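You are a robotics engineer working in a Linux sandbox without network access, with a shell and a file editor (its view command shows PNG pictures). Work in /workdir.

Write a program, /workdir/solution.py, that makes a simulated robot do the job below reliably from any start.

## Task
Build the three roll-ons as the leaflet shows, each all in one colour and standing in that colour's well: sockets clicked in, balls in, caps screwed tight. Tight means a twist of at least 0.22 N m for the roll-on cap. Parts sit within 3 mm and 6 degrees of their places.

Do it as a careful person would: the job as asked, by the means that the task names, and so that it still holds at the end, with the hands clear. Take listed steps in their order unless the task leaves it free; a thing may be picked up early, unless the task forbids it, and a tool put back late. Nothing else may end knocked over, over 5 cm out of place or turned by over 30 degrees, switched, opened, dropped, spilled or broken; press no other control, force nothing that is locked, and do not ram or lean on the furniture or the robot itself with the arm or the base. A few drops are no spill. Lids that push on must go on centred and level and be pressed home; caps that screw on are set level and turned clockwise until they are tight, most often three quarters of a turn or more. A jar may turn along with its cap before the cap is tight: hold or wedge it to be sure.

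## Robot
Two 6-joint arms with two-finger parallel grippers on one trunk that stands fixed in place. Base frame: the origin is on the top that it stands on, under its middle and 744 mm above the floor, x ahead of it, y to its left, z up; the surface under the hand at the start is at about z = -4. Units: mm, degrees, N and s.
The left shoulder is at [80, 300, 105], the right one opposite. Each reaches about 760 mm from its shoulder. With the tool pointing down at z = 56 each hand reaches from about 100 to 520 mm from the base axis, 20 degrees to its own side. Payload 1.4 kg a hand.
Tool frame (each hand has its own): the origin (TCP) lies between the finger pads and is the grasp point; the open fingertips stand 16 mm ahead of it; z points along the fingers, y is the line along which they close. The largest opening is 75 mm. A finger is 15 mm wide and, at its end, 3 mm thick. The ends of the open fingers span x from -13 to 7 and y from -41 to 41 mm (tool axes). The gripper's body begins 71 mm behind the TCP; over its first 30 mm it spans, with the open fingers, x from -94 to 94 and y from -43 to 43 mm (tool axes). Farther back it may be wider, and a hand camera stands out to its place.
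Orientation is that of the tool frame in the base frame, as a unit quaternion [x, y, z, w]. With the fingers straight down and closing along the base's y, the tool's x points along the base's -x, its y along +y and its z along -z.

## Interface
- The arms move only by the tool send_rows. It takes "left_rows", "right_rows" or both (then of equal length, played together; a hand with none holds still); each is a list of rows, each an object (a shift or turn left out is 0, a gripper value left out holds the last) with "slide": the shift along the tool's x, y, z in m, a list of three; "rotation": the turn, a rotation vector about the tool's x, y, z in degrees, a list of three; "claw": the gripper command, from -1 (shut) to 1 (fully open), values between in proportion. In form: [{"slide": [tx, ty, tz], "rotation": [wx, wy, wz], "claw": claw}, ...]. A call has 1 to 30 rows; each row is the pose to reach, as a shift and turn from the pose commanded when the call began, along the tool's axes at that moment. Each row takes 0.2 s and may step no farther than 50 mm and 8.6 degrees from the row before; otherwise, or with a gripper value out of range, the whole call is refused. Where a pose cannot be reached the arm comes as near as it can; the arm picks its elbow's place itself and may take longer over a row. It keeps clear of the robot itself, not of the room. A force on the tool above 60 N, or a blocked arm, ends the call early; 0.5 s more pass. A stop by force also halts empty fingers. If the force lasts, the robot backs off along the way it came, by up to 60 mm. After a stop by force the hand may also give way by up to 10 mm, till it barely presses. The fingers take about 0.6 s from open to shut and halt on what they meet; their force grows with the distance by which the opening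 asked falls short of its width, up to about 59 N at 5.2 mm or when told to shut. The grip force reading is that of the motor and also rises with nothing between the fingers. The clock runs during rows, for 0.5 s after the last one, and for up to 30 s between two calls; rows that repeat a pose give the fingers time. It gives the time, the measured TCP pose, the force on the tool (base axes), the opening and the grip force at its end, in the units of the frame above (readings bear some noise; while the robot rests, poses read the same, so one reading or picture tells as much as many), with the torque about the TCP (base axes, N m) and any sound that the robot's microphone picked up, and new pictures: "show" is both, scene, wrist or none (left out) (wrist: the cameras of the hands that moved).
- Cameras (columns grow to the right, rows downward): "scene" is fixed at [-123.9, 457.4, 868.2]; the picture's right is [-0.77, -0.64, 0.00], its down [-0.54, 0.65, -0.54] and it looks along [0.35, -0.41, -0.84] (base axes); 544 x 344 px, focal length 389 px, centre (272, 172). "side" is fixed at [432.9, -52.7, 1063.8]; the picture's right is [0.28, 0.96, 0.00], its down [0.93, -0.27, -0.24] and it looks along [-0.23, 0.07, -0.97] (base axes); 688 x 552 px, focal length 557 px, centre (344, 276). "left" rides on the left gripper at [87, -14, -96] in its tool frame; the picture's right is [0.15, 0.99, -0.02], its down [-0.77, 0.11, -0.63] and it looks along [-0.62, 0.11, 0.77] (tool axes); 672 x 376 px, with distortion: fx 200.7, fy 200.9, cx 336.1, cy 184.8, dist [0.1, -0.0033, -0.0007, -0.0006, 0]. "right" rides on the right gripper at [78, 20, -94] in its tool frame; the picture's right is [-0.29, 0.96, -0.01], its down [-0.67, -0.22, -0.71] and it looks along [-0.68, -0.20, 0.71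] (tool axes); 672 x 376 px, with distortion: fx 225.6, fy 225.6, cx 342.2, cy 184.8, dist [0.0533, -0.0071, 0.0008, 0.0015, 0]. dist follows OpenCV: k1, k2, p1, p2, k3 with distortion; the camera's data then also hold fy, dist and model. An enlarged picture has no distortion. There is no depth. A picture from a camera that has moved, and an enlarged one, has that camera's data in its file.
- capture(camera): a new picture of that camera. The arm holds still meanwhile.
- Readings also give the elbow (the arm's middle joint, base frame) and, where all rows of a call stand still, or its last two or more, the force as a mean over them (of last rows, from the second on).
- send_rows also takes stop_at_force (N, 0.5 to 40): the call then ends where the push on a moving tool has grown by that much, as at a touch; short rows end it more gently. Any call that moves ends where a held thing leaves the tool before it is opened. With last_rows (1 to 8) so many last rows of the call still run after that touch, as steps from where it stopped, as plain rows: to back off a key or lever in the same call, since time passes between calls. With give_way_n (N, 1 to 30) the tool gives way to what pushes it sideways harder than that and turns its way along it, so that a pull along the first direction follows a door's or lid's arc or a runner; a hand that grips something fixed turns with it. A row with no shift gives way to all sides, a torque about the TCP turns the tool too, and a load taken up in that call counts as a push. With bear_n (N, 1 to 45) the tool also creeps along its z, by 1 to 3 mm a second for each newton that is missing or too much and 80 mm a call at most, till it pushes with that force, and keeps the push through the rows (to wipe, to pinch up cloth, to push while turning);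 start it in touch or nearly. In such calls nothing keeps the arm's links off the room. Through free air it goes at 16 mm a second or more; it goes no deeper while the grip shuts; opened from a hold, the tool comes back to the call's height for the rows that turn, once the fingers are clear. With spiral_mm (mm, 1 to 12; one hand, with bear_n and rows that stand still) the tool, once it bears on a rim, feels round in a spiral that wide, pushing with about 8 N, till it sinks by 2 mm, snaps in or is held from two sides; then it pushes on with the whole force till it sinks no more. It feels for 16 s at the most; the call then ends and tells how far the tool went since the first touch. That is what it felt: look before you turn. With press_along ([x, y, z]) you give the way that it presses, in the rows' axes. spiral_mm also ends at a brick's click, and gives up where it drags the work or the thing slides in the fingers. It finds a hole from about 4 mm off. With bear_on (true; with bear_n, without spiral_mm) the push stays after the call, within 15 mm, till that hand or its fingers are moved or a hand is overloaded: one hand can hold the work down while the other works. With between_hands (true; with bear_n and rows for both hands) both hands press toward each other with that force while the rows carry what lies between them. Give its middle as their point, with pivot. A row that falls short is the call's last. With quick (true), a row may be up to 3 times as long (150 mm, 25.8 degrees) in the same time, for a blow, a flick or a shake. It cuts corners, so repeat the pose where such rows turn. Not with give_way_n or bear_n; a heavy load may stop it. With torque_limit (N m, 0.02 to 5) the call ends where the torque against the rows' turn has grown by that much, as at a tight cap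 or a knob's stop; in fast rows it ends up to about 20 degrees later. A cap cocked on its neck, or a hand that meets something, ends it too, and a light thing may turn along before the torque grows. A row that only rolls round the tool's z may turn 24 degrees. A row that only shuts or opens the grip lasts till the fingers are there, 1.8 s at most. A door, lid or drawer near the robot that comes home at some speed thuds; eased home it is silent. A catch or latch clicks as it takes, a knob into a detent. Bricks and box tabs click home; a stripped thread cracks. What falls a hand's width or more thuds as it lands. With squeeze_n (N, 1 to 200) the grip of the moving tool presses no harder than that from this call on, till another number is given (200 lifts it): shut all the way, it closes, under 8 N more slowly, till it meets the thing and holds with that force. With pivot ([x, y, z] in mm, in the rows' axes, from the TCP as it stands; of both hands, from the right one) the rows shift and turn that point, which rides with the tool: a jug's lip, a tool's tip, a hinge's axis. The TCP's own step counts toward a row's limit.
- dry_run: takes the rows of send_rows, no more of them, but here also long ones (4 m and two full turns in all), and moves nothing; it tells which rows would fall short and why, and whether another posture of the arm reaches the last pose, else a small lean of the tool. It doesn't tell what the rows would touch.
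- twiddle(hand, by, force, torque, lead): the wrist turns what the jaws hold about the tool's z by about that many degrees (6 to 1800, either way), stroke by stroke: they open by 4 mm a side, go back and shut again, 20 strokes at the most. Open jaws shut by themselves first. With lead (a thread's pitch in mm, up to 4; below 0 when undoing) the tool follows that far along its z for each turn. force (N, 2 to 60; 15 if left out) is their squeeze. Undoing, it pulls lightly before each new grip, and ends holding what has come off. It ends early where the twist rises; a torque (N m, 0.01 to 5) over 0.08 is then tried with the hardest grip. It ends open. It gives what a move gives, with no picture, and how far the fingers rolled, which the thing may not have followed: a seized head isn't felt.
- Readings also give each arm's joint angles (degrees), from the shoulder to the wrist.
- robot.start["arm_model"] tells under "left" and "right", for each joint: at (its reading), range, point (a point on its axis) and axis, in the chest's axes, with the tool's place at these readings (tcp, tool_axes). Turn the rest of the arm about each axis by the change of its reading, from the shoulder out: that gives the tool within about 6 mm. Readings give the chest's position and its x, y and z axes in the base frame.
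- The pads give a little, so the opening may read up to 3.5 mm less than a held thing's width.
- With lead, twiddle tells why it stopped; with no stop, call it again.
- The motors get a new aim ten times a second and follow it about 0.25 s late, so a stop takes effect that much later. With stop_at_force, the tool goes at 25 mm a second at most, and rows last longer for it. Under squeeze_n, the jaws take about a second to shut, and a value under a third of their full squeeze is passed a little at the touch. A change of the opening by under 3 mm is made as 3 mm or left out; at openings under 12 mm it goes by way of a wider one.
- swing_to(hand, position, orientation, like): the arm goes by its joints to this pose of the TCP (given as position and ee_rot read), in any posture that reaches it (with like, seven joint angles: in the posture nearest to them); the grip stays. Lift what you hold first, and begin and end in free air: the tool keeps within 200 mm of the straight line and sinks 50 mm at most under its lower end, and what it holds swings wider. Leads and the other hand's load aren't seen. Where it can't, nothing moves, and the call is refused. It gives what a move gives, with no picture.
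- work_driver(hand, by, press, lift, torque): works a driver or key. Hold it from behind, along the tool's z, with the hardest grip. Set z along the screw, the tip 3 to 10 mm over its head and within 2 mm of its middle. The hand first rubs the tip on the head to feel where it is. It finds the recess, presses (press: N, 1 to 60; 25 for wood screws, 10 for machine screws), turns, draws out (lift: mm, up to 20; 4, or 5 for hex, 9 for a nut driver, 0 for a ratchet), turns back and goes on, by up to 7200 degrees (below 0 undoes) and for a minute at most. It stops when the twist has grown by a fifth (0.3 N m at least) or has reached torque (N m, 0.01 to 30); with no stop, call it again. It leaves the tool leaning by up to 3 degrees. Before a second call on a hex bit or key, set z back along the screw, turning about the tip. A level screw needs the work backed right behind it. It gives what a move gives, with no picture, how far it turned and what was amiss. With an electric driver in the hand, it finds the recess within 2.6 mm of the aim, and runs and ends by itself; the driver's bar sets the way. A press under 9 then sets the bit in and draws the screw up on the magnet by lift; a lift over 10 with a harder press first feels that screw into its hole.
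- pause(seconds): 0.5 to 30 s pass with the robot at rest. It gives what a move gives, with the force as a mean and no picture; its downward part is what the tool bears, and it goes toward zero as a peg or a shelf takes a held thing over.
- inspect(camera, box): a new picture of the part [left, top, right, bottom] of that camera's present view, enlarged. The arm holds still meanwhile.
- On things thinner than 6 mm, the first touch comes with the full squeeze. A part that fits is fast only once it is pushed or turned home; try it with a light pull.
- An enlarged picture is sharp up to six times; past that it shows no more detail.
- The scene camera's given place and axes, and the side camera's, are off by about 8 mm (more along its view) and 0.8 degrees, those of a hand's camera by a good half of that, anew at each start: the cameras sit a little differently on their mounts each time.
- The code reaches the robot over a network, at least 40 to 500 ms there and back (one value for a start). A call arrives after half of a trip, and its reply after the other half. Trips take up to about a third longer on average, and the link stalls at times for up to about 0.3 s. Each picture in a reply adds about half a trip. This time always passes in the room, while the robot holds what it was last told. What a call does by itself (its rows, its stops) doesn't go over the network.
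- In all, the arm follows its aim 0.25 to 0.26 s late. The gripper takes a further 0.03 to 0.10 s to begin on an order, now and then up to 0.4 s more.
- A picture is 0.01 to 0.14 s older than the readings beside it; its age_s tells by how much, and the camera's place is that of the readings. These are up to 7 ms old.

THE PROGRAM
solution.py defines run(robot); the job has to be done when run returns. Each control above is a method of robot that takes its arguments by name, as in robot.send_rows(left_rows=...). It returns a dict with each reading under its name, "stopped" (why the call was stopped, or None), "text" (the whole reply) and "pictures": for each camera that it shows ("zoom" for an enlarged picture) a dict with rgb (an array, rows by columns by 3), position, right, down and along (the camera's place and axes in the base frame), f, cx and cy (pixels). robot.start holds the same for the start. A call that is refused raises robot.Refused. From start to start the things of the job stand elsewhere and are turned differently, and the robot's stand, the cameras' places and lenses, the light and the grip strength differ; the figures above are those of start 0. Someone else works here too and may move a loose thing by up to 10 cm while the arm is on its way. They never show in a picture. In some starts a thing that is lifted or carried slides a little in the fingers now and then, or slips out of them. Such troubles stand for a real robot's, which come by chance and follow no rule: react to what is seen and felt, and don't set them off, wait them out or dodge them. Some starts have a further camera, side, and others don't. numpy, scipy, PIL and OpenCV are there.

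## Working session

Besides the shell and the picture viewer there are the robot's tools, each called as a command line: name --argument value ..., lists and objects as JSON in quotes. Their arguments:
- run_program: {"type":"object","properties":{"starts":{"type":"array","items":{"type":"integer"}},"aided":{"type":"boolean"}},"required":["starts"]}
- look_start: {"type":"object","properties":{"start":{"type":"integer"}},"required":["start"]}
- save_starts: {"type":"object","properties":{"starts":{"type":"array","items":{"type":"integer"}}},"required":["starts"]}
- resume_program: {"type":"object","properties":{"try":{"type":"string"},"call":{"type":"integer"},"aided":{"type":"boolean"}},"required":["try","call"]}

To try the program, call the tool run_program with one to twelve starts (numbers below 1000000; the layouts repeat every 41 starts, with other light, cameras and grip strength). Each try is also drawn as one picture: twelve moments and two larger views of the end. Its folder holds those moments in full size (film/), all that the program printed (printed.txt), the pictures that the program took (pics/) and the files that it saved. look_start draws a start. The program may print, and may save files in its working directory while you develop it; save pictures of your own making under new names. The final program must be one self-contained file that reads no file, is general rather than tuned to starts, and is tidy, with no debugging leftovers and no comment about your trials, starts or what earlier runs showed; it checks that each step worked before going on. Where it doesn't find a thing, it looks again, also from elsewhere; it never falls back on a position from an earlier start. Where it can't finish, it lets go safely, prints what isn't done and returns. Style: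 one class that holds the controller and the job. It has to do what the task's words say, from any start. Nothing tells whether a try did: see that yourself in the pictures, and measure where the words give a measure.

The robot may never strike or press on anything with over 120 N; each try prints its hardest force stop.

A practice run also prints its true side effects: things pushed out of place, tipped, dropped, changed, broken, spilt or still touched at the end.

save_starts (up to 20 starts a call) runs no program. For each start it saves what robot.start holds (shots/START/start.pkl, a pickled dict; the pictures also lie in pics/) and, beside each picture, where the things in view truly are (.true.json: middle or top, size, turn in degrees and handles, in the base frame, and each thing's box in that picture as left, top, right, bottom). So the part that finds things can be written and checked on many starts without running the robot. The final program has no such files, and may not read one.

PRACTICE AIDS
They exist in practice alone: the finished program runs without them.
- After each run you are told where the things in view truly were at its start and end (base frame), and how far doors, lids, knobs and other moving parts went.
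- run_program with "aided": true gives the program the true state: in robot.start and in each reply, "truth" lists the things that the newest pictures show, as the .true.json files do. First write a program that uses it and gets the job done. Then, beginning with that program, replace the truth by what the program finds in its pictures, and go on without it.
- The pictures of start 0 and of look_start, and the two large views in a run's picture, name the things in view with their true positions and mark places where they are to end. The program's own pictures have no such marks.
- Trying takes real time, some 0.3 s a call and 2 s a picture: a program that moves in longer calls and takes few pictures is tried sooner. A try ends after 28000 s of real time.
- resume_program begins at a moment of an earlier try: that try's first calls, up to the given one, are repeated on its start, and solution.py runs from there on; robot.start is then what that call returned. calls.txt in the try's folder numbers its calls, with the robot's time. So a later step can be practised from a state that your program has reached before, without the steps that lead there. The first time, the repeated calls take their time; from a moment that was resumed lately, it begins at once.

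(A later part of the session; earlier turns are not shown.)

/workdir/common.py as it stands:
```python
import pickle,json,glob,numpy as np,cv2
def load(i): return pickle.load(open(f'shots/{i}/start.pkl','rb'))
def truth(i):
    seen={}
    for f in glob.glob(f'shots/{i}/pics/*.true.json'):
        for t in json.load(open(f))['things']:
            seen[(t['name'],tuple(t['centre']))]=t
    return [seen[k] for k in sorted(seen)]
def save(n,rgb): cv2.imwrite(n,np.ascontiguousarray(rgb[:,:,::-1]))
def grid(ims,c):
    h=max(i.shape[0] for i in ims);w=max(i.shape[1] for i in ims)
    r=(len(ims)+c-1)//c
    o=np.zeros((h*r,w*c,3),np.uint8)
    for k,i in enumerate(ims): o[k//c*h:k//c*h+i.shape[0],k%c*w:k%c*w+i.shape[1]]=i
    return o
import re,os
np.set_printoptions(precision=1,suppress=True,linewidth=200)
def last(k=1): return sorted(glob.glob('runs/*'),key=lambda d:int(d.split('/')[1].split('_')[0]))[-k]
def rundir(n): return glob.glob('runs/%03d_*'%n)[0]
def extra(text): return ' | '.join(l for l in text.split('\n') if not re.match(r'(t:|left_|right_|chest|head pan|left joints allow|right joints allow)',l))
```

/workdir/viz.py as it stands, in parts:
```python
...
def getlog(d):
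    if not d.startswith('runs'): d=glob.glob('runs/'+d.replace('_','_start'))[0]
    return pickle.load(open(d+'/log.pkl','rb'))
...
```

```bash
cd /workdir && sed -n 301,585p src/d_job.py; cat src/dev.py src/m0.py src/e_run.py mk.sh o.sh
```

```text
            aim = q + arm.bias + self.push(arm, q, point, -UP * force)
            self.command(arm, list(np.linspace(arm.aim_q, aim, 4)[1:]))
            if "snap" in self.heard:
                break

    def release(self, arm, retreat):
        """Stops pushing, opens the fingers and moves the tool to the pose retreat(tool)."""
        self.relax(arm)
        self.grip(arm, arm.opening + 16)
        self.follow(arm, self.line(arm, retreat(self.where(arm))))

    def check_seat(self, arm, part):
        """Looks at how a part sits on what takes it, and notes whether it is home."""
        self.check_place(arm, part, self.middle(part), part, part.on)
        off, tilt = self.offset(part, part.on)
        if norm(off[:2]) > 3 or tilt > 6 * DEG:
            raise RuntimeError("it sits askew")
        self.pin(part.at[[0, 1, 3, 4]], [0.3, 0.3, 0.4 * DEG, 0.4 * DEG])
        if part.kind != "cap" and self.offset(part, part.on)[0][2] < 2.6:
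            part.home = True
            self.pin(part.at[2:3], [0.3])

    def set_down(self, arm, part, target):
        """Sets the held part on what takes it and, if its grip allows, drives it on."""
        fit, attitude = FITS[part.kind], self.line_up(arm, part, target)
        height = 12 if part.kind == "ball" else (fit.rest - fit.seat) * self.size - 3
        self.follow(arm, self.line(arm, self.fitting_pose(arm, part, target, height, attitude), 4),
                    free=False)
        self.check_hold(arm)
        if self.offset(part, target)[0][2] > height + 9:
            raise RuntimeError("it does not go on")
        rest = (fit.rest - fit.seat) * self.size
        if part.kind == "cap" and not part.plan.loose:
            self.twist(arm, self.where(target), -fit.sweep - 10 * DEG, PITCH, free=False,
                       load=(self.middle(part), -UP * fit.push))
            self.relax(arm)
            self.lift_roll_on(arm, part)
            return
        if part.kind == "socket" and not part.plan.loose:
            q = self.solve_near(arm, self.fitting_pose(arm, part, target, 0, attitude))
            self.bear(arm, q, self.middle(part), np.r_[10, 20, 28:fit.push + 1:6.5])
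            rest *= "snap" not in self.heard
        self.put(part, target, raised(self.seat(part.kind, target)[0], rest), (2, 2, 4), 4)
        self.release(arm, lambda tool: raised(tool, 45))
        self.check_seat(arm, part)

    def put_back(self, arm):
        """Sets the held part down where a part was taken from."""
        part = self.held(arm)
        handle, room, best = self.stack(part)[-1], self.obstacles(), Record(merit=-np.inf)
        rise = (inv(self.where(part)) @ self.where(handle))[2, 3]
        for kind, frame in self.vacant:
            if (kind == "ball") == (part.kind == "ball") and all(
                    norm((self.middle(p) - frame[:3, 3])[:2]) > 52 * self.size
                    for p in self.placed("table")):
                merit, roll = self.best_roll(arm, handle, raised(frame, rise), handle.plan.take[0],
                                             20, room)
                if merit > best.merit:
                    best = Record(merit=merit, roll=roll, place=frame[:3, 3])
        if best.merit == -np.inf:
            raise RuntimeError("there is no room to put it down")
        attitude = self.attitude(arm, best.place, handle.plan.take[0], best.roll)
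        goal = pose(place=best.place - UP * self.table) @ self.fitting_pose(arm, part, "table", 0, attitude)
        self.travel(arm, self.solve_near(arm, raised(goal, 12)))
        self.follow(arm, self.line(arm, raised(goal, -2), 4), free=False)
        self.put(part, "table", pose(place=best.place), (3, 3, 0.5), 0.3)
        self.release(arm, lambda tool: raised(tool, 45))

    def press_ball(self, ball):
        """Presses a ball into its socket with the fingertips."""
        arm, tool = self.ball_press(ball)
        tool = pose(place=-self.middle(ball)) @ tool

        def above(height):
            return pose(place=self.middle(ball) + UP * height) @ tool
        self.park(self.other(arm))
        self.travel(arm, self.solve_near(arm, above(16)))
        self.grip(arm, 22 * self.size, squeeze_n=200)
        for forces in ((8, 17, 26), (12, 26, 36, 45)):
            for height in (6, 4):
                self.check_place(arm, ball, self.middle(ball), ball, ball.on)
                self.settle(arm, above(height), 1.0)
            self.follow(arm, self.line(arm, above(-2), 4), free=False)
            self.bear(arm, self.solve_near(arm, above(-5)), self.middle(ball), forces)
            self.put(ball, ball.on, raised(self.seat("ball", ball.on)[0], 2), (2, 2, 4), 0)
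            self.relax(arm)
            self.follow(arm, self.line(arm, above(18)))
            self.check_seat(arm, ball)
            if ball.home:
                return
        raise RuntimeError("it does not go in")

    # ---- Screwing ----

    def twist(self, arm, frame, angle, lead, **options):
        """Screws the tool along a frame's z, by an angle or as far as it can. Gives the angle."""
        tool, path, done = self.where(arm), [], 0.0
        for step in np.linspace(0, angle, int(abs(angle) / (5.5 * DEG)) + 2)[1:]:
            q = self.solve(arm, screwed(tool, frame, step, lead))
            if q is None or abs(q[5]) > 112 * DEG:
                break
            path, done = path + [q], step
        if path:
            self.follow(arm, path, **options)
        return done

    def lift_roll_on(self, arm, cap):
        """Lifts a cap that is started on its thread, and makes sure that the bottle comes too."""
        bottle, frame = self.part("bottle", cap.colour), self.where(cap)
        base, stood, home = bottle.on, self.where(bottle), bottle.home
        forward = unit(np.cross(self.where(arm)[:3, 1], frame[:3, 2]))
        frame[:3, :2] = np.c_[forward, np.cross(frame[:3, 2], forward)]
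        height = FITS["cap"].seat if cap.home else FITS["cap"].rest - 1
        self.put(bottle, arm, backed(frame, height * self.size), (1.5, 1.5, 1.5), 2)
        self.put(cap, bottle, frame, (0.2, 0.2, 1), 0.3)
        cap.threaded, bottle.home = True, False
        for rise in (32, 15):
            self.follow(arm, self.line(arm, raised(self.where(arm), rise), 6), free=False)
            self.check_hold(arm)
            view = self.look(arm, bottle, cap)
            if bottle.seen and self.fill(view, self.scene(view, [bottle, cap]), [0])[1] > 0.8:
                return
        self.put(cap, arm, self.where(cap), (1.5, 1.5, 1.5), 3)
        self.put(bottle, base, stood, (0.5, 0.5, 0.5), 0.5)
        cap.threaded, bottle.home = False, home
        raise RuntimeError("the thread has not caught")

    def hand_over(self, arm, bottle):
        """Lets the other hand grip the bottle of a roll-on that is held by its cap."""
        helper, (frame, hold) = self.other(arm), self.meeting(arm, bottle)
        self.park(helper)
        self.travel(arm, self.solve_near(arm, frame @ inv(self.where(bottle)) @ self.where(arm)))
        self.doubt(bottle.at, (1.5, 0.2, 1.5, DEG, 3 * DEG, DEG))
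        self.check_hold(arm)
        self.look(arm, *self.stack(bottle))
        self.travel(helper, self.solve_near(helper, backed(self.where(bottle) @ hold, 60)), 72)
        self.look(helper, *self.stack(bottle))
        self.settle(helper, backed(self.where(bottle) @ hold, 55), 5, 1)
        self.close_on(helper, bottle, lambda: self.where(bottle) @ hold)
        self.put(bottle, helper, self.where(bottle), (1, 1, 1), 2)

    def regrip(self, arm, cap, lean, roll):
        """Takes a new grip on the cap of the roll-on that the other hand holds."""
        def rolled():
            local = inv(self.where(cap)) @ self.where(arm)
            return np.arctan2(-local[0, 1], local[1, 1])
        self.relax(arm)
        self.grip(arm, self.width(cap) + 20)
        self.doubt(cap.on.at, (1.5, 0.5, 1.5, DEG, 3 * DEG, DEG))
        if not self.settle(arm, self.where(cap) @ self.grip_on("cap", 0, rolled()), 5, 0):
            self.look(arm, cap.on, cap)
            self.follow(arm, self.line(arm, self.where(cap) @ self.grip_on("cap", 0, rolled())))
        self.twist(arm, self.where(cap), roll - rolled(), 0)
        grip = self.grip_on("cap", lean, rolled())
        self.check_hold(cap.on.on)
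        self.close_on(arm, cap, lambda: self.where(cap) @ grip)

    def twist_between(self, arm, bottle):
        """The twist on the cap, as the mean of what both arms feel."""
        axis, middle = self.where(bottle)[:3, 2], self.middle(bottle)
        felt = [(hand.torque + np.cross(self.where(hand)[:3, 3] - middle, hand.force) / 1000) @ axis
                for hand in (arm, self.other(arm))]
        return (felt[0] - felt[1]) / 2

    def tighten(self, arm, cap):
        """Screws a cap down in strokes, and the last bit by small steps till it is tight."""
        bottle, idle = cap.on, 0.15
        for _ in range(6):
            self.doubt(cap.at[2], 1.0)
            self.look(bottle.on, bottle, cap)
            left = max(self.offset(cap, bottle)[0][2] / PITCH * 2 * np.pi, 0)
            self.regrip(arm, cap, 0, min(left / 2 + 40 * DEG, 130 * DEG))
            if left > 45 * DEG:
                turned = self.twist(arm, self.where(bottle), 35 * DEG - left, PITCH, free=False,
                                    torque_limit=TIGHT)
                self.state[cap.at[2]] += turned / (2 * np.pi) * PITCH
                idle = min(abs(self.twist_between(arm, bottle)), 0.3)
                if left + turned > 45 * DEG:
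                    continue
            while self.twist(arm, self.where(bottle), -4 * DEG, 0, free=False):
                if self.twist_between(arm, bottle) > idle + TIGHT:
                    self.doubt(cap.at[2], 1.0)
                    self.look(bottle.on, bottle, cap)
                    if self.offset(cap, bottle)[0][2] > 2:
                        raise RuntimeError("the cap has jammed short of its seat")
                    cap.home = True
                    return
        raise RuntimeError("the cap does not get tight")

    def finish(self, cap):
        """A bottle spins in its well, so the other hand holds it while its cap is screwed tight.
        Then the roll-on goes back into the well."""
        arm, bottle = cap.plan.arm, cap.on
        if not cap.home:
            if bottle.on is arm:
                self.hand_over(arm, bottle)
            self.tighten(arm, cap)
        self.take_back(cap)
        self.set_down(arm, bottle, self.part("well", cap.colour))

    def take_back(self, cap):
        arm, bottle = cap.plan.arm, cap.on
        if bottle.on is not arm:
            self.regrip(arm, cap, cap.plan.lean, 0)
            self.put(bottle, arm, self.where(bottle), (1, 1, 1), 2)
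            self.release(self.other(arm), lambda tool: backed(tool, 60))

    # ---- The job ----

    def subject(self, kind, colour):
        """The part for a step. Any ball will do that is not in another socket."""
        if kind != "ball":
            return self.part(kind, colour)
        socket = self.part("socket", colour)
        return max((p for p in self.parts if p.kind == "ball"
                    and (p.on is socket or p.on not in self.parts)),
                   key=lambda p: (p.on is socket, p.on in self.arms, self.is_found(p)))

    def advance(self, kind, colour):
        """Does the next thing that a step needs, from whatever state it is in."""
        part, target = self.subject(kind, colour), self.part(FITS[kind].on, colour)
        bottle, cap = self.part("bottle", colour), self.part("cap", colour)
        if cap.threaded:
            part, target = cap, bottle
        for needed in (self.part("well", colour), bottle, part):
            if not self.is_found(needed):
                self.search([needed], needed.last_place)
        if part.kind == "ball" and part.on is target:
            self.press_ball(part)
            return
        if (bottle if cap.threaded else part).on not in self.arms:
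            part.plan = self.plan(part, target)
            self.take(part)
        if not cap.threaded:
            self.set_down(part.on, part, target)
        if cap.threaded:
            self.finish(cap)

    def recover(self):
        """After a mishap: notes what has left the fingers, and frees the hands that are empty."""
        for arm in self.arms:
            part = self.held(arm)
            if part and arm.opening < self.width(part) - 9:
                self.lose(part)
            if self.held(arm):
                self.relax(arm)
            elif any(norm(self.middle(p) - self.where(arm)[:3, 3]) < 45 for p in self.placed()):
                retreat = backed if self.held(self.other(arm)) else raised
                self.release(arm, lambda tool: retreat(tool, 45))

    def empty_hands(self):
        for arm in self.arms:
            if self.held(arm):
                handle = self.stack(self.held(arm))[-1]
                if handle.threaded:
                    self.take_back(handle)
                self.put_back(handle.plan.arm)

    def attempt(self, action, *arguments):
        """Runs an action and gives what went wrong, if anything did."""
        try:
            action(*arguments)
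        except (RuntimeError, self.robot.Refused) as trouble:
            return str(trouble)
        return None

    def run(self):
        steps, tries, troubles = list(product(FITS, COLOURS)), Counter(), {}
        self.attempt(self.survey)
        while True:
            undone = [step for step in steps if not self.subject(*step).home]
            stuck = {colour for kind, colour in undone if tries[kind, colour] >= 7}
            step = next((step for step in undone if step[1] not in stuck), None)
            if step is None:
                break
            tries[step] += 1
            troubles[step] = self.attempt(self.advance, *step)
            if troubles[step]:
                self.attempt(self.recover)
                if tries[step] >= 7:
                    self.attempt(self.empty_hands)
        for arm in self.arms:
            self.attempt(self.park, arm)
        for kind, colour in undone:
            print(f"Not done: the {kind} of the {colour} roll-on.", troubles.get((kind, colour)) or "")

import pickle, time, traceback, re, copy
np.set_printoptions(precision=1,suppress=True,linewidth=220)
class Spy:
    def __init__(s,robot): s.r=robot;s.start=robot.start;s.Refused=robot.Refused;s.n=0;s.t=0;s.truth=robot.start.get('truth');s.pic=None;s.out=[];s.calls=[]
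    def __getattr__(s,name):
        def call(**k):
            r=getattr(s.r,name)(**k);s.n+=1;s.t=r.get('t',s.t)
            if r.get('pictures'):
                s.truth=r.get('truth');p=dict(list(r['pictures'].values())[0]);p['rgb']=cv2.imencode('.png',p['rgb'])[1];s.pic=p
            else:
                x=' | '.join(l for l in r['text'].split('\n') if not re.match(r'(t:|stops so|left_|right_|chest|head pan|left joints allow|right joints allow)',l))
                if x: s.out.append(f'#{s.n} {s.t} TEXT {x}')
            return r
        return call
class Dev(RollOnJob):
    def __init__(s,robot):
        super().__init__(Spy(robot));s.snaps=[];s.t0=time.time();s.moves=[]
    def say(s,*a): s.robot.out.append(f'#{s.robot.n} {s.robot.t} '+re.sub(' +',' ',' '.join(str(x) for x in a)))
    def dump(s): 
        d={k:v for k,v in s.__dict__.items() if k not in('robot','snaps','t0','moves','heard','views')}
        for a in s.arms: a.view=Record(**{k:v for k,v in vars(a.view).items() if k in('pose','lens','warp','focal','corner')})
        return pickle.dumps(d)
    def mark(s,tag): s.snaps.append(dict(k='mark',n=s.robot.n,tag=tag,state=s.dump()));s.say('MARK',tag,'real',int(time.time()-s.t0),'cpu',int(time.process_time()))
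    def nm(s,p): return p.colour[0]+p.kind[:2]
    def look(s,arm,*sub):
        st=s.dump();t=time.process_time();was={p.number:(p.on,s.middle(p) if p in s.placed() else None) for p in s.parts}
        v=super().look(arm,*sub)
        s.snaps.append(dict(k='look',n=s.robot.n,state=st,arm=arm.name,sub=[p.number for p in sub],pic=s.robot.pic,truth=s.robot.truth,after=s.state.copy()))
        def d(p):
            if was[p.number][1] is None: return '+'
            if p.first_eye is not None: return '?%.0f'%norm(s.middle(p)-was[p.number][1])
            m=norm(s.middle(p)-was[p.number][1]);return '(%.0f)'%m if m>2 else ''
        s.say('look',arm.name[0],'f%d'%v.focal,' '.join(s.nm(p)+d(p) for p in s.parts if p.seen),*['UNSEEN '+s.nm(p) for p in sub if not p.seen],'|',s.state[arm.rest_at[:3]],'s%.3f'%s.size,'%.1fs'%(time.process_time()-t))
        return v
    def plan(s,part,*a,**k):
        p=super().plan(part,*a,**k)
        if p: s.say('plan',s.nm(part),p.arm.name,'%.1f'%p.merit,np.array(p.take)/DEG,'lean %d'%round(p.lean/DEG),'LOOSE'*p.loose)
        return p
    def offset(s,part,target):
        o=super().offset(part,target);a=part.on if part.on in s.arms else None
        s.say('  off',s.nm(part),o[0],'tilt %.1f'%(o[1]/DEG),*(('F',a.force,'w',a.opening) if a else ()));return o
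    def follow(s,arm,path,*a,**k):
        q0=arm.q.copy();super().follow(arm,path,*a,**k)
        s.moves.append(dict(n=s.robot.n,arm=arm.name,q0=q0,goal=path[-1],q=arm.q.copy(),aim=arm.aim_q.copy(),way=arm.way.copy(),free=k.get('free',True),err=(s.forward(arm,arm.q)[0]-s.forward(arm,path[-1])[0])[:3,3]))
    def attempt(s,action,*a):
        if action.__name__=='advance': s.mark(a[1][0]+a[0][:2])
        t=super().attempt(action,*a)
        if t: s.say('ERR',action.__name__,t)
        if action.__name__=='survey': s.report()
        return t
    def twist_between(s,arm,b):
        t=super().twist_between(arm,b);s.say('  tq %.2f'%t);return t
    def twist(s,arm,f,angle,*a,**k):
        d=super().twist(arm,f,angle,*a,**k)
        if abs(angle)>5*DEG: s.say('  twist %d of %d'%(d/DEG,angle/DEG),arm.force)
        return d
    def bear(s,arm,q,p,forces):
        t0=s.where(arm);super().bear(arm,q,p,forces);s.say('  bear',arm.name[0],arm.force,'moved',(s.where(arm)-t0)[:3,3],'w',arm.opening)
    def ball_press(s,b):
        a,t=super().ball_press(b);s.say('press',a.name,'lean %d'%(np.arccos(min(1,-t[2,2]))/DEG+.5));return a,t
    def close_on(s,arm,part,goal):
        f=super().close_on(arm,part,goal);s.say('  grip',s.nm(part),'%.1f'%(arm.opening-s.width(part)));return f
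    def report(s):
        for a in s.arms:
            sd=np.sqrt(abs(np.diag(s.cover)));s.say(a.name,'base',s.state[a.base_at[:3]],s.state[a.base_at[3:5]]/DEG,'off',s.state[a.joints_at[0]]/DEG,'play*10',s.state[a.joints_at[3]]/DEG*10,'mount',s.state[a.mount_at[:3]],'+-',sd[a.mount_at[:3]],'drag*10',a.drag/DEG*10)
        s.say('table %.1f size %.3f'%(s.table,s.size),*[f'{s.nm(p)}{s.middle(p).round().astype(int)}' for p in s.placed()])
    def true(s,part):
        n={'bottle':'roll-on bottle','socket':'ball socket','cap':'roll-on cap','ball':'roller ball','well':'marble holder'}[part.kind];m=s.middle(part)
        c=[t for t in s.robot.truth or [] if t['name']==n]
        if c:
            t=min(c,key=lambda t:norm(t['centre']-m));return (s.nm(part),t['centre'],t['yaw'],t['tilt'])
def run(robot):
    if 'STATE' in globals():
        import base64,zlib
        job=Dev.__new__(Dev);job.__dict__.update(pickle.loads(zlib.decompress(base64.b64decode(STATE))));job.robot=Spy(robot);job.robot.n=N0;job.snaps=[];job.moves=[];job.t0=time.time();job.heard=''
    else: job=Dev(robot)
    try: main(job)
    except Exception: job.say(traceback.format_exc()[-900:])
    finally:
        job.mark('end')
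        open('out.txt','w').write('\n'.join(job.robot.out)+'\n');pickle.dump((job.snaps,job.moves),open('log.pkl','wb'))
def main(s):
    s.run();s.report();s.say('DONE' if all(p.home for p in s.parts[3:]) else 'NOT DONE')

def run(robot):
    RollOnJob(robot).run()
#!/bin/bash
# mk.sh [main.py [run_start tag]]
cd /workdir/src; cat a_head.py b_arm.py c_see.py d_job.py e_run.py > ../core.py
if [ -n "$1" ]; then cat ../core.py dev.py $1 > ../solution.py; else cp ../core.py ../solution.py; fi
cat ../core.py dev.py > ../devcore.py
cd ..
if [ -n "$2" ]; then python3 - $2 $3 <<'P'
import sys,base64,zlib
from viz import *
sn=[s for s in getlog(sys.argv[1])[0] if s['k']=='mark' and sys.argv[2] in(s['tag'],str(s['n']))][-1]
open('solution.py','a').write('\nSTATE=%r\nN0=%d\n'%(base64.b64encode(zlib.compress(sn['state'])),sn['n']));print('resume at call',sn['n'])
P
fi
python3 -m py_compile solution.py
#!/bin/bash
# o.sh runglob : short digest
for d in runs/$1*; do echo "== $d"; grep -E "ERR|TEXT|Trace|Error|DONE|plan|press|bear|MARK end|UNSEEN|File" $d/out.txt | grep -vE "heard: snap$|stops so far: .$" | sed -E 's/look ([lr]) f[0-9]+ [^U]*/look \1 /; s/ \| \[.*//' | cut -c1-${2:-150} | head -${3:-45}; done
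```

```bash
cd /workdir && cat viz.py rp.py sh.py t7.py; ls; ls tries 2>/dev/null | tail
```

```text
from common import *
from devcore import *
def overlay(j,view,rgb,k=1.5):
    im=cv2.resize(rgb,None,fx=k,fy=k,interpolation=cv2.INTER_CUBIC)
    for part,frame in j.scene(view,j.placed()):
        if frame[2,3]<20: continue
        eye=inv(frame)[:3,3]
        own,_,_=outline(SHAPES[part.kind],eye/j.size,2)
        px=j.project(view,carry(frame,own*j.size))
        for p in px:
            if abs(p).max()<2000: cv2.circle(im,tuple(int(round(v)) for v in (p+0.5)*k-0.5),1 if k>1.6 else 0,(255,255,0) if part.seen else (255,0,0),-1)
        c=px.mean(0)
        if abs(c).max()<2000: cv2.putText(im,j.nm(part),tuple(int(v) for v in c*k),0,0.45,(255,255,255),1)
    return im
class Fake:
    Refused=KeyError
    def __init__(s,start): s.start=start;s.pic=None
    def get(s):
        p=dict(s.pic);p['rgb']=cv2.imdecode(p['rgb'],1);return p
    def capture(s,camera): return dict(pictures={camera:s.get()},text='')
    def inspect(s,camera,box): return dict(pictures={'zoom':s.get()},text='')
def getlog(d):
    if not d.startswith('runs'): d=glob.glob('runs/'+d.replace('_','_start'))[0]
    return pickle.load(open(d+'/log.pkl','rb'))
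def restore(snap):
    j=Dev.__new__(Dev);j.__dict__.update(pickle.loads(snap['state']));j.robot=Spy(Fake({}));j.snaps=[];j.moves=[];j.t0=0
    for a in j.arms: vars(a).setdefault("speckles",[])
    return j
def relook(j,sn,sync=True):
    if sync:
        for a,b in zip(j.arms,pickle.loads(sn['state'])['arms']): a.q,a.play,a.opening=b.q,b.play,b.opening
    j.robot.r.pic=sn['pic'];j.robot.n=sn['n']-1
    arm=[a for a in j.arms if a.name==sn['arm']][0]
    v=j.look(arm,*[p for p in j.parts if p.number in sn['sub']]);j.robot.truth=sn['truth'];v.rgb=j.robot.r.get()['rgb'];j.snaps=[]
    return v
def key(p): return (getattr(p.on,'name',None) or getattr(p.on,'number',p.on),p.lie.tobytes())
def replay(j,snaps,each=None):
    """replays looks in order, copying grasp/release events from the log"""
    prev=None
    for sn in snaps:
        if sn['k']!='look': continue
        d=pickle.loads(sn['state']);now={p.number:key(p) for p in d['parts']}
        for a,b in zip(j.arms,d['arms']): a.q,a.play,a.opening=b.q,b.play,b.opening
        for p,o in zip(j.parts,d['parts']):
            on=now[p.number][0]
            if prev and prev[p.number]!=now[p.number] and on not in('table',None):
                p.on=[x for x in j.arms+j.parts if getattr(x,'name',None)==on or getattr(x,'number',None)==on][0];p.lie=o.lie;p.first_eye=None
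                j.forget(p.at,np.sqrt(abs(d['cover'][p.at,p.at])),d['state'][p.at])
            elif p.on in j.arms: j.doubt(p.at,(1,0.1,1,0.5*DEG,2*DEG,0.5*DEG))
        prev=now;v=relook(j,sn,False)
        if each: each(j,v,sn)
# rp.py run_start first last [i]: replay looks with call numbers in the range; i = each from its own logged state
from viz import *; import sys
snaps=[s for s in getlog(sys.argv[1])[0] if s['k']=='look' and int(sys.argv[2])<=s['n']<=int(sys.argv[3])]
j=restore(snaps[0]);ims=[]
for sn in snaps:
    if len(sys.argv)>4: j=restore(sn)
    v=relook(j,sn);print(j.robot.out[-1]);im=overlay(j,v,v.rgb,1.0 if len(snaps)>6 else 1.4);cv2.putText(im,str(sn['n']),(5,20),0,0.7,(0,255,255),2);ims.append(im)
save('tmp/a.png',grid(ims,3 if len(ims)>6 else min(2,len(ims))))
# sh.py run n n n ... : re-run those looks from their logged states and show overlays
from viz import *; import sys
want=list(map(int,sys.argv[2:]));ims=[]
for s in getlog(sys.argv[1])[0]:
    if s['k']=='look' and s['n'] in want:
        j=restore(s);v=relook(j,s);print(j.robot.out[-1]);rgb=np.uint8(255*(v.rgb/255.)**0.7)
        im=overlay(j,v,rgb,1.0 if len(want)>2 else 1.4);cv2.putText(im,str(s['n']),(5,20),0,0.7,(0,255,255),2);ims.append(im)
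save('tmp/a.png',grid(ims,min(len(ims),2 if len(ims)<5 else 3)))
from viz import *
import sys,time
def setup(i):
    j=Dev(Fake(load(i)));T=truth(i);h=[t for t in T if t['name']=='marble holder'][0]
    bo=[t for t in T if t['name']=='roll-on bottle'];s=bo[0]['size'][2]/69.4
    j.state[:]=0;j.state[j.size_at]=s;j.state[j.table_at]=bo[0]['centre'][2]-34.7*s-4.3
    c=np.array(h['centre']);y=h['yaw']*DEG
    for k,p in zip((-1,0,1),j.parts[:3]): j.put(p,'table',pose(place=np.r_[c[:2]+k*80.9*s*np.array([np.cos(y),np.sin(y)]),j.table]),(1,1,1),1)
    for kind,n in {'bottle':'roll-on bottle','socket':'ball socket','cap':'roll-on cap','ball':'roller ball'}.items():
        for p,t in zip([p for p in j.parts if p.kind==kind],[t for t in T if t['name']==n]):
            j.put(p,'table',pose(place=np.r_[t['centre'][:2],j.table+4.3]),(1,1,1),1)
    return j,T
if __name__=='__main__':
  for i in map(int,sys.argv[1:]):
    j,T=setup(i);out=[];t=time.time()
    for kind in FITS:
        ps=[p for p in j.parts if p.kind==kind]
        for p,c in zip(ps,COLOURS):
            tg=j.part(FITS[kind].on,c)
            try:
                if p.on is None: out.append('-')
                else:
                    pl=j.plan(p,tg);out.append('%s%d%s%s'%(pl.arm.name[0],round(pl.lean/DEG),'L'*(pl.loose and kind in('socket','cap')),'!'*int(pl.merit+12*pl.loose<25)))
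            except RuntimeError: out.append('XXX')
            j.put(p,tg,j.seat(kind,tg)[0],(0,0,0),0)
        out.append('|')
    print(i,*out,[t['centre'][0] for t in T if 'leaflet' in t['name']],'%.0fs'%(time.time()-t))
__pycache__
ba0.py
ba1.py
common.py
core.py
devcore.py
e1.py
e2.py
e3.py
e4.py
exp_base.py
kin.py
km0.py
mk.sh
o.sh
pics
rp.py
runs
sh.py
shots
solution.py
src
start0
t0.py
t1.py
t2.py
t3.py
t4.py
t5.py
t6.py
t7.py
tmp
vis0.py
viz.py
```

```bash
cd /workdir && export OMP_NUM_THREADS=1 && ls runs | tail -5 && cut -c1-170 runs/021_start1/out.txt | sed -n 1,140p
```

```text
018_start5
019_start5
020_start5
021_start1
021_start28
#6 6.1 look l f205 pwe+ pbo+ pso+ gso+ bso+ | [ 0. 0. -0.] s0.919 1.1s
#8 8.8 look l f205 pwe(26) pbo(31) bbo+ pso(16) | [ 0. -0.1 0. ] s0.867 1.9s
#10 14.7 look l f205 pbo | [ 0. -0. -0.3] s0.864 0.9s
#12 18.0 look l f205 pwe(2) gwe+ bwe+ pbo pca+ | [-0.1 0.3 0.3] s0.875 1.2s
#14 23.6 look l f205 pwe(5) gwe(4) bwe(5) pbo pso(3) gso(15) bso+ | [-0.1 -0. 0.5] s0.871 0.8s
#16 26.9 look l f205 pwe(2) gwe(3) pbo bbo(2) pso gso(2) bso | [-0.1 0.3 0.2] s0.863 1.3s
#18 31.9 look l f205 pwe gwe bwe pbo | [ 0.1 -0.1 0.1] s0.863 0.7s
#21 37.5 look r f199 wba+ wba+ wba+ pca+ | [ 0. -0. -0.] s0.863 0.9s
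#23 40.0 look r f199 wba(21) wba(22) wba(7) pca(7) bca+ | [-0.4 -0.2 -0.1] s0.856 0.6s
#25 44.7 look r f199 gwe(8) wba(12) wba(11) wba(11) pca(10) gca+ bca(12) | [0. 0. 0.] s0.857 0.4s
#27 47.5 look r f199 pwe(3) bwe(4) wba(2) wba(3) wba(3) pca(3) gca(4) bca(3) | [-0.4 -0. 0.1] s0.859 0.4s
#29 52.4 look r f199 pwe wba wba pca gca bca | [ 0.1 -0.1 0.4] s0.860 0.5s
#31 55.3 look r f199 wba wba wba pca gca bca | [-0.2 0.4 -0.3] s0.861 0.4s
#33 59.4 look r f199 bwe wba wba pca gca bca | [-0.3 -0.2 -0.2] s0.862 0.4s
#36 65.8 look l f205 gbo+ pso gso bso | [-0.1 -0. 0.1] s0.863 0.3s
#38 69.4 look l f205 pbo gbo?3 bbo | [-0. 0. -0.3] s0.862 0.3s
#40 71.1 look l f205 pbo bbo pso | [ 0. -0.7 0.6] s0.863 0.3s
#42 73.1 look l f205 pbo bbo pso | [0.2 0.4 0.2] s0.863 0.3s
#44 75.3 look l f205 bbo | [0.3 0.6 0.8] s0.864 0.4s
#46 79.8 look l f205 bwe pbo bbo(3) pso(3) gso(3) | [-0.9 0.7 -0.5] s0.869 0.3s
#48 81.5 look l f205 pwe gwe bwe pbo gbo+ bbo pso gso bso | [-0.3 -0.5 0.1] s0.869 0.6s
#50 85.0 look l f205 pbo gbo bbo | [-0.3 -0.2 -0.4] s0.868 0.2s
#50 85.0 left base [4.8 5.4 2.5] [ 0.5 -0.9] off [ 0.5 0.3 -0.1 -1.2 -1.3 2. ] play*10 [-1. 0.7 0.2 -1. -0.9 -0.3] mount [-0.9 1.8 -0.6] +- [1.2 1.3 1.2] drag*10 [2. 6.8 
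#50 85.0 right base [-5.1 10.6 -3.8] [ 0.2 -1. ] off [-0.7 0.5 0. 0.6 1.1 -2.8] play*10 [-1.2 0.2 0.7 -0.1 -0.9 -0.4] mount [ 1.7 -6.9 -4.1] +- [1.2 1.6 1.4] drag*10 [1.9
#50 85.0 table -8.8 size 0.868 pwe[423 83 4] gwe[359 53 4] bwe[295 23 4] pbo[398 250 26] gbo[387 371 26] bbo[360 457 26] pso[273 360 6] gso[234 452 7] bso[277 276 5] wba[
#50 85.0 MARK pbo real 73 cpu 15
#50 85.0 plan pbo left 57.7 [0. 0.] lean 0 
#53 89.3 look l f205 pwe gwe pbo gbo bbo | [-0.2 -0.2 0.6] s0.866 0.3s
#55 91.5 look l f668 pbo | [-0.2 0. 0.8] s0.866 0.1s
#56 93.4  grip pbo -0.7
#58 94.8 look l f651 pbo | [0. 0. 0.] s0.866 0.1s
#60 98.7 look l f572 pwe gwe pbo | [-0. -0.4 -0.2] s0.867 0.2s
#60 98.7  off pbo [-1.2 -0.8 36.1] tilt 0.5 F [ 0.7 -0.1 1.7] w 40.0
#65 103.0 look l f602 pwe gwe pbo | [ 0. -0.6 0.3] s0.868 0.2s
#65 103.0  off pbo [-1.3 0.2 18.9] tilt 0.4 F [ 0.8 -0.4 0.5] w 40.0
#70 107.1 look l f589 pwe gwe pbo | [-0.1 -0.6 0.5] s0.869 0.2s
#70 107.1  off pbo [ 0.1 0.1 21.2] tilt 0.7 F [ 3.3 -1.7 0.9] w 40.0
#71 109.5  off pbo [-0.6 0.6 -0.6] tilt 0.7 F [-1.2 -0.2 2.8] w 40.0
#75 113.6 look l f898 pwe gwe pbo | [-0.5 -0.6 0.3] s0.869 0.2s
#75 113.6  off pbo [-0.5 0.1 -0.2] tilt 0.7
#75 113.6  off pbo [-0.3 0.1 -0.6] tilt 0.5
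#75 113.6 MARK gbo real 108 cpu 17
#75 113.6 plan gbo left 57.7 [0. 0.] lean 0 
#77 118.3 look l f205 bbo | [-0.3 0. -0.5] s0.869 0.3s
#79 120.0 look l f205 bbo | [-0. -0.2 -0.1] s0.869 0.4s
#79 120.0 ERR advance the green bottle is not to be seen
#79 120.0 MARK gbo real 114 cpu 19
#81 121.7 look l f205 bbo pso gso | [ 0.2 -0.1 -0.3] s0.869 0.3s
#83 123.5 look l f205 bbo | [0.5 0.8 0.4] s0.869 0.2s
#85 125.3 look l f205 bbo pso | [ 0.1 0.9 -0.3] s0.869 0.4s
#87 129.0 look l f205 pwe gwe pbo gbo+ bbo | [-0.5 -0.8 -0.2] s0.870 0.4s
#89 131.4 look l f205 gbo?3 bbo | [-0.6 -0.1 -0.3] s0.870 0.3s
#91 133.1 look l f205 bbo pso gso | [-0. -0.4 -0.1] s0.870 0.4s
#93 135.6 look l f205 pwe gwe bwe pbo gbo+ bbo pso gso bso | [-0. -0.4 0.5] s0.870 0.3s
#95 138.7 look l f205 gbo(9) bbo | [-0.8 -0.2 -1.3] s0.869 0.2s
#95 138.7 plan gbo left 57.8 [0. 0.] lean 0 
#97 141.7 look l f205 bbo | [0.2 0.3 0.3] s0.869 0.3s
#99 143.3 look l f205 bbo | [ 0.2 -0.1 0.2] s0.869 0.3s
#99 143.3 ERR advance the green bottle is not to be seen
#99 143.3 MARK gbo real 137 cpu 23
#101 144.9 look l f205 bbo pso gso | [-0.2 -0.2 -0.3] s0.869 0.5s
#103 146.8 look l f205 bbo | [-0.4 0.4 0.7] s0.869 0.3s
#105 148.9 look l f205 bbo pso | [ 0.6 0.5 -0.2] s0.869 0.3s
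#107 152.5 look l f205 pwe gwe pbo gbo+ bbo | [-0.2 -0.6 -0.3] s0.869 0.3s
#109 154.9 look l f205 gbo?3 bbo | [ 0. -0.1 -0.2] s0.869 0.3s
#111 156.6 look l f205 bbo pso | [ 0.3 -0.3 -0.3] s0.869 0.3s
#113 158.9 look l f205 pwe gwe bwe pbo gbo+ bbo pso gso bso | [-0.3 -0.6 0.6] s0.869 0.4s
#115 162.1 look l f205 gbo?2 bbo | [ 0.2 0. -0.3] s0.869 0.3s
#117 163.9 look l f205 bbo pso gso | [ 0.3 -0.1 0.2] s0.869 0.3s
#119 167.0 look l f205 gbo+ bbo pso bso | [-0.1 0.7 0. ] s0.869 0.3s
#121 170.7 look l f205 bbo | [ 0.3 0.3 -0.1] s0.869 0.5s
#123 175.0 look l f205 gwe bwe gbo+ bbo gso | [-0.7 0.9 -0.2] s0.870 0.4s
#125 179.1 look l f205 gbo(4) bbo(3) | [-0.9 1.3 -0.6] s0.866 0.2s
#125 179.1 plan gbo left 57.7 [0. 0.] lean 0 
#127 181.8 look l f205 gbo(4) bbo | [ 0. -0.2 0.2] s0.866 0.2s
#130 184.9 look l f673 gbo | [-0.1 -0.1 2.9] s0.865 0.1s
#134 189.6  grip gbo -1.0
#136 190.9 look l f679 gbo(4) | [0. 0. 0.] s0.865 0.2s
#138 196.2 look l f538 gwe gbo | [-0.3 0.5 0.3] s0.866 0.1s
#138 196.2  off gbo [-0.4 0.9 31.9] tilt 0.3 F [ 0.4 -0.6 0.9] w 39.7
#140 197.6 look l f549 gwe gbo | [-0.4 0.9 -0.1] s0.866 0.2s
#140 197.6  off gbo [-0.1 0. 23. ] tilt 0.2 F [-0.6 0.2 0.9] w 39.7
#141 200.0  off gbo [ 0.2 0.4 -0.3] tilt 0.2 F [ 0.9 -1. 4.1] w 39.7
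#145 204.1 look l f746 gwe gbo | [-0.2 0.3 1.8] s0.867 0.1s
#145 204.1  off gbo [-0.4 0.3 -0.4] tilt 0.4
#145 204.1  off gbo [-0.3 0.2 -0.4] tilt 0.2
#145 204.1 MARK bbo real 195 cpu 30
#145 204.1 plan bbo left 58.6 [0. 0.] lean 0 
#149 211.7 look l f205 bbo | [-0. 0. 1.9] s0.866 0.3s
#151 213.9 look l f749 bbo | [0.2 0.3 1. ] s0.866 0.1s
#152 215.6  grip bbo -1.0
#154 217.0 look l f735 bbo(4) | [0. 0. 0.] s0.867 0.1s
#156 223.7 look l f556 gwe bwe gbo bbo | [ 0.6 1. -0.1] s0.867 0.3s
#156 223.7  off bbo [ 1.1 2.2 35. ] tilt 0.3 F [ 3.8 -2. 1.3] w 39.7
#161 228.1 look l f571 gwe bwe gbo bbo | [0.4 0.6 0.3] s0.867 0.2s
#161 228.1  off bbo [-0.9 0.9 21.7] tilt 0.2 F [ 2.8 -3.6 0. ] w 39.7
#163 229.4 look l f576 gwe bwe gbo bbo | [ 0.5 0.4 -0.3] s0.867 0.2s
#163 229.4  off bbo [-0.9 0.7 21.5] tilt 0.2 F [-1.4 1.9 -0.6] w 39.7
#168 233.5 look l f560 gwe bwe gbo bbo | [0. 0. 0.1] s0.868 0.2s
#168 233.5  off bbo [ 0.7 -1.4 21. ] tilt 0.5 F [-1.1 1.7 -0.3] w 39.7
#171 235.7 look l f568 gwe bwe gbo bbo | [ 0.2 -0. 0.1] s0.868 0.3s
#171 235.7  off bbo [-0.2 0. 21.6] tilt 0.2 F [-2.4 1.7 -0.7] w 39.7
#172 238.3  off bbo [-0.8 0.6 -1.2] tilt 0.2 F [ 0.2 -0.9 0.3] w 39.7
#176 242.6 look l f840 gwe bwe gbo bbo | [0.3 0.4 1.2] s0.868 0.2s
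#176 242.6  off bbo [-0.4 0.4 -0.3] tilt 0.3
#176 242.6  off bbo [-0.3 0.3 -0.4] tilt 0.1
#176 242.6 MARK pso real 241 cpu 34
#176 242.6 plan pso left 59.1 [0. 0.] lean 0 
#178 248.6 look l f205 pso gso bso | [-0.1 -0.1 0.6] s0.868 0.4s
#180 250.7 look l f703 pso | [-0.9 0.4 0.8] s0.868 0.1s
#181 252.4  grip pso -0.3
#183 253.8 look l f691 pso | [0. 0. 0.] s0.868 0.1s
#185 258.9 look l f521 pwe pbo pso | [0.3 0.4 1.3] s0.868 0.2s
#185 258.9  off pso [-1.1 0.9 22. ] tilt 1.8 F [ 2.2 -0.7 0.7] w 35.4
#190 263.1 look l f550 pwe pbo pso | [0.1 0.2 0.5] s0.868 0.2s
#190 263.1  off pso [-0.4 0.6 9. ] tilt 0.0 F [ 1.7 -0.9 0.3] w 35.4
#193 265.3 look l f546 pwe pbo pso | [0.4 0. 0.5] s0.868 0.2s
#193 265.3  off pso [-0.6 -0.1 10.3] tilt 0.5 F [ 3.8 -2.6 0.8] w 35.4
#194 266.9  off pso [ 0. -0.5 5.3] tilt 0.8 F [ 4.4 -2.1 3. ] w 35.4
#195 268.1 TEXT heard: snap
#195 268.1  bear l [ 3. -2.2 9. ] moved [ 0.1 0.7 -5.7] w 35.4
#199 272.2 look l f764 pwe pbo pso | [-0.1 0.2 1.1] s0.868 0.2s
#199 272.2  off pso [-0. -0.2 1.2] tilt 1.8
#199 272.2  off pso [-0.1 0.1 1.2] tilt 0.6
#199 272.2 MARK gso real 282 cpu 36
#199 272.2 plan gso left 60.9 [0. 0.] lean 0 
#201 278.9 look l f205 gso | [ 0.2 -0.1 1.6] s0.868 0.2s
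#204 281.7 look l f803 gso | [ 0.3 -0.2 1. ] s0.868 0.1s
#205 283.5  grip gso -0.3
#207 284.9 look l f794 gso | [0. 0. 0.] s0.868 0.1s
#209 291.6 look l f573 pwe gwe bwe pbo gbo bbo pso gso | [-0.5 0.2 -0.5] s0.868 0.4s
#209 291.6  off gso [ 3.8 1.5 25. ] tilt 0.5 F [-0.5 -0.4 1.2] w 35.4
#214 296.1 look l f602 pwe gwe bwe pbo gbo bbo pso gso | [-0.2 0.1 0.3] s0.868 0.4s
#214 296.1  off gso [-1.4 0.8 8.8] tilt 0.6 F [ 2. -1.5 1.6] w 35.4
#217 298.5 look l f585 pwe gwe bwe pbo gbo bbo pso gso | [0.2 0. 0.3] s0.868 0.3s
#217 298.5  off gso [-0.2 -0.3 11.1] tilt 0.7 F [ 1.8 -1. 0.7] w 35.4
#218 300.2  off gso [-1.5 1.3 6.1] tilt 0.6 F [ 3.3 -2.8 2.8] w 35.4
#219 301.3 TEXT heard: snap
#219 301.3  bear l [-2.9 3.9 6.5] moved [ 1.4 -1.7 -7.9] w 35.4
#223 306.0 look l f907 pwe gwe bwe pbo gbo bbo pso gso | [-0.3 0.2 0.6] s0.868 0.5s
```

```bash
cd /workdir && export OMP_NUM_THREADS=1 && cat common.py && python3 sh.py 021_1 77 329 344 390
```

```text
import pickle,json,glob,numpy as np,cv2
def load(i): return pickle.load(open(f'shots/{i}/start.pkl','rb'))
def truth(i):
    seen={}
    for f in glob.glob(f'shots/{i}/pics/*.true.json'):
        for t in json.load(open(f))['things']:
            seen[(t['name'],tuple(t['centre']))]=t
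    return [seen[k] for k in sorted(seen)]
def save(n,rgb): cv2.imwrite(n,np.ascontiguousarray(rgb[:,:,::-1]))
def grid(ims,c):
    h=max(i.shape[0] for i in ims);w=max(i.shape[1] for i in ims)
    r=(len(ims)+c-1)//c
    o=np.zeros((h*r,w*c,3),np.uint8)
    for k,i in enumerate(ims): o[k//c*h:k//c*h+i.shape[0],k%c*w:k%c*w+i.shape[1]]=i
    return o
import re,os
np.set_printoptions(precision=1,suppress=True,linewidth=200)
def last(k=1): return sorted(glob.glob('runs/*'),key=lambda d:int(d.split('/')[1].split('_')[0]))[-k]
def rundir(n): return glob.glob('runs/%03d_*'%n)[0]
def extra(text): return ' | '.join(l for l in text.split('\n') if not re.match(r'(t:|left_|right_|chest|head pan|left joints allow|right joints allow)',l))
#77 0 look l f205 bbo | [-0.3 0. -0.5] s0.869 0.4s
#329 0 look l f876 gwe bwe gbo bbo gso bso wba(8) | [-0.5 -1.2 0.2] s0.870 0.4s
#344 0 look l f831 gwe bwe gbo bbo gso bso wba(9) | [-0.8 0.6 0.3] s0.870 0.3s
#390 0 look l f837 gwe bwe gbo bbo gso bso UNSEEN wba | [-0.5 -0.2 0. ] s0.870 0.4s
```

View /workdir/tmp/a.png

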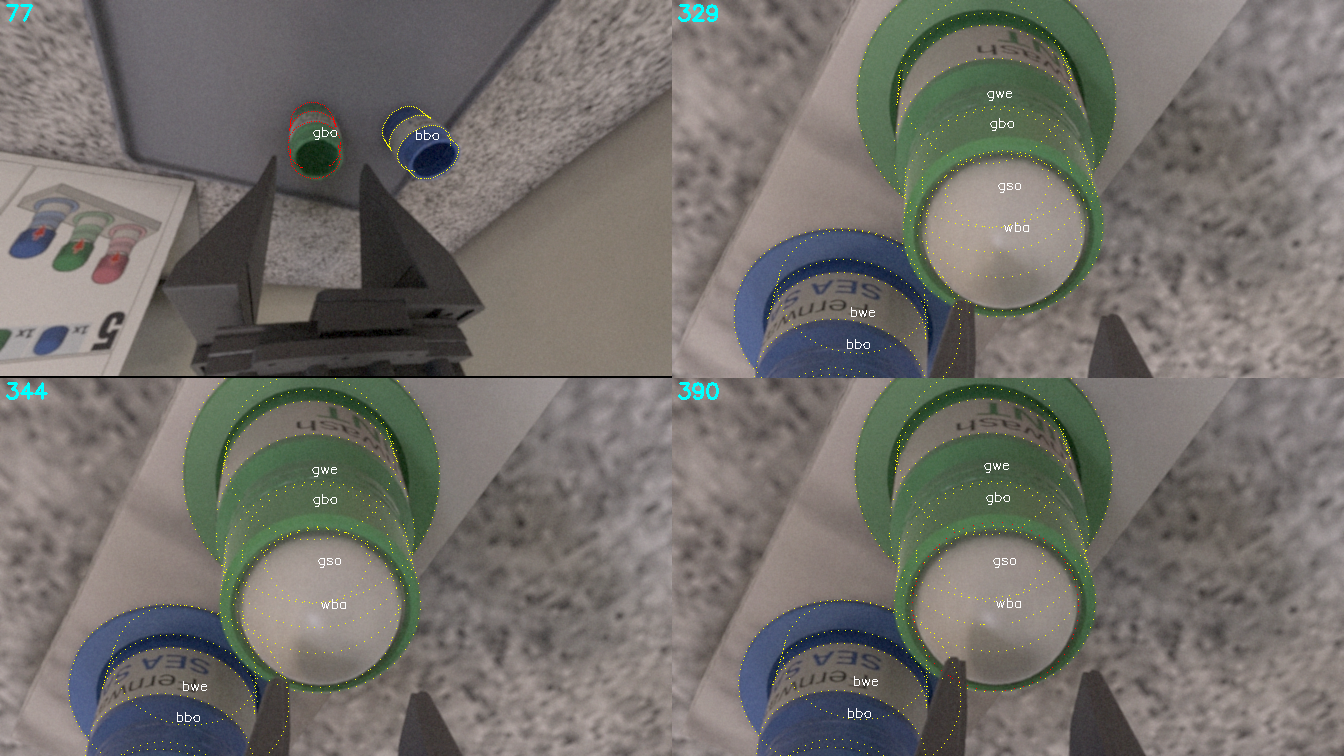

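```bash
cd /workdir && export OMP_NUM_THREADS=1 && cut -c1-150 runs/021_start1/out.txt | sed -n 160,215p; cat > raw.py <<'E'
# raw.py run n n n : raw pictures of those looks
from viz import *; import sys
want=list(map(int,sys.argv[2:]));ims=[]
for s in getlog(sys.argv[1])[0]:
    if s['k']=='look' and s['n'] in want:
        im=cv2.imdecode(s['pic']['rgb'],1);im=np.uint8(255*(im/255.)**0.7);cv2.putText(im,str(s['n']),(5,20),0,0.7,(0,255,255),2);ims.append(im)
save('tmp/a.png',grid(ims,min(len(ims),2 if len(ims)<5 else 3)))
E
```

```text
#249 338.3  off bso [0.1 0.2 1.7] tilt 0.2
#249 338.3 MARK pba real 380 cpu 43
#249 338.3 plan wba right 53.9 [0. 0.] lean 24 
#253 348.8 look r f199 pwe gwe bwe pbo gbo bbo pso gso bso wba wba wba pca gca | [-0. -0.1 -0.6] s0.869 0.4s
#255 351.0 look r f721 wba | [-0.2 0.1 -0.1] s0.869 0.1s
#256 353.2  grip wba -0.8
#258 354.5 look r f721 wba | [0. 0. 0.] s0.869 0.1s
#260 359.4 look r f350 pwe gwe pbo gbo pso gso wba | [ 0.1 -0.4 -0. ] s0.869 0.3s
#260 359.4  off wba [ 2.1 -2.4 38. ] tilt 0.0 F [-3.9 -3.9 -1.8] w 28.7
#265 363.8 look r f391 pwe gwe pbo gbo pso gso wba | [ 0.2 0.3 -0.2] s0.869 0.4s
#265 363.8  off wba [-3.4 -0.8 20.8] tilt 0.0 F [-1.1 -0.6 0.8] w 28.7
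#270 368.1 look r f361 pwe gwe pbo gbo pso gso wba | [ 0.3 -0.1 0. ] s0.869 0.4s
#270 368.1  off wba [ 2.4 0.1 26.5] tilt 0.0 F [-2.1 -2.6 -1.8] w 28.7
#272 369.5 look r f377 pwe gwe pbo gbo pso gso wba | [ 0. -0.4 -0. ] s0.869 0.3s
#272 369.5  off wba [ 1.2 -0.9 21.9] tilt 0.0 F [ 0.8 0.3 -0.3] w 28.7
#273 371.2  off wba [ 0.1 -1.5 13.2] tilt 0.0 F [2.1 2.7 2.2] w 28.7
#277 375.3 look r f739 pwe pbo pso wba | [-0.3 0.8 -0.6] s0.869 0.2s
#277 375.3  off wba [0.2 0.1 4.2] tilt 0.0
#277 375.3  off wba [-0.2 -0.1 4.5] tilt 0.0
#277 375.3 MARK pba real 419 cpu 47
#277 375.3 press left lean 0
#281 387.3 look l f803 pwe gwe pbo gbo pso gso wba | [ 0.3 -1. 0.9] s0.869 0.3s
#285 390.6 look l f742 pwe gwe pbo gbo pso gso wba | [-0.8 -0.5 0.6] s0.869 0.5s
#291 397.8  bear l [ 0.9 -0.9 24.4] moved [ -3.6 -2. -11.4] w 19.1
#294 400.3 look l f796 pwe gwe pbo gbo pso gso wba | [-1.8 0.3 0.4] s0.869 0.4s
#294 400.3  off wba [0.5 1.5 1.7] tilt 0.0
#294 400.3  off wba [0.1 0.4 0. ] tilt 0.0
#294 400.3 MARK gba real 446 cpu 49
#294 400.3 plan wba right 57.9 [0. 0.] lean 16 
#297 411.1 look r f199 wba wba gca | [ 0.3 0. -0.3] s0.869 0.4s
#299 413.3 look r f708 wba wba | [-0.1 0. -0.6] s0.870 0.2s
#301 416.3  grip wba -0.9
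#303 417.6 look r f695 wba wba | [-0.2 -0.2 0.2] s0.870 0.2s
#305 422.2 look r f401 pwe gwe bwe pbo gbo bbo pso gso bso wba wba | [-0. 0.1 0.8] s0.870 0.4s
#305 422.2  off wba [-1.7 0.8 34.2] tilt 0.0 F [3.3 4.1 2.2] w 28.7
#308 424.7 look r f421 gwe bwe gbo bbo gso bso wba | [ 0.1 0.8 -0.2] s0.870 0.3s
#308 424.7  off wba [-1.4 0.5 21.7] tilt 0.0 F [3. 2.7 0.9] w 28.7
#309 426.5  off wba [-0.3 1.2 13.2] tilt 0.0 F [2.3 3.1 2.7] w 28.7
#313 430.6 look r f825 pwe gwe pbo gbo pso gso wba wba(3) | [ 0.2 -0.4 -0.1] s0.870 0.4s
#313 430.6  off wba [1. 0.1 3.1] tilt 0.0
#313 430.6  off wba [ 0.1 -0.2 3.9] tilt 0.0
#313 430.6 MARK gba real 481 cpu 53
#313 430.6 press left lean 0
#317 442.2 look l f843 gwe bwe gbo bbo gso bso wba | [0.6 0.2 0.8] s0.871 0.3s
#321 445.7 look l f801 gwe bwe gbo bbo gso bso wba | [ 0.5 -0.1 0.7] s0.870 0.2s
#326 451.6  bear l [-0.4 0.7 23.2] moved [-1.9 0.4 -7.8] w 19.1
#329 454.1 look l f876 gwe bwe gbo bbo gso bso wba(8) | [-0.5 -1.2 0.2] s0.870 0.3s
#329 454.1  off wba [-2.8 -2.6 -5.3] tilt 0.0
#329 454.1 ERR advance it sits askew
#329 454.1 MARK gba real 510 cpu 54
#329 454.1 press left lean 0
#332 456.7 look l f827 gwe bwe gbo bbo gso bso wba | [-0.1 -0.7 -0.1] s0.870 0.3s
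#334 458.0 look l f777 gwe bwe gbo bbo gso bso wba | [ 0.2 -0.5 -0.9] s0.870 0.3s
#341 466.4  bear l [ 0.8 -0.2 28.8] moved [-3.4 1.2 -8.3] w 19.1
#344 469.2 look l f831 gwe bwe gbo bbo gso bso wba(9) | [-0.8 0.6 0.3] s0.870 0.5s
#344 469.2 ERR advance something has been moved
```

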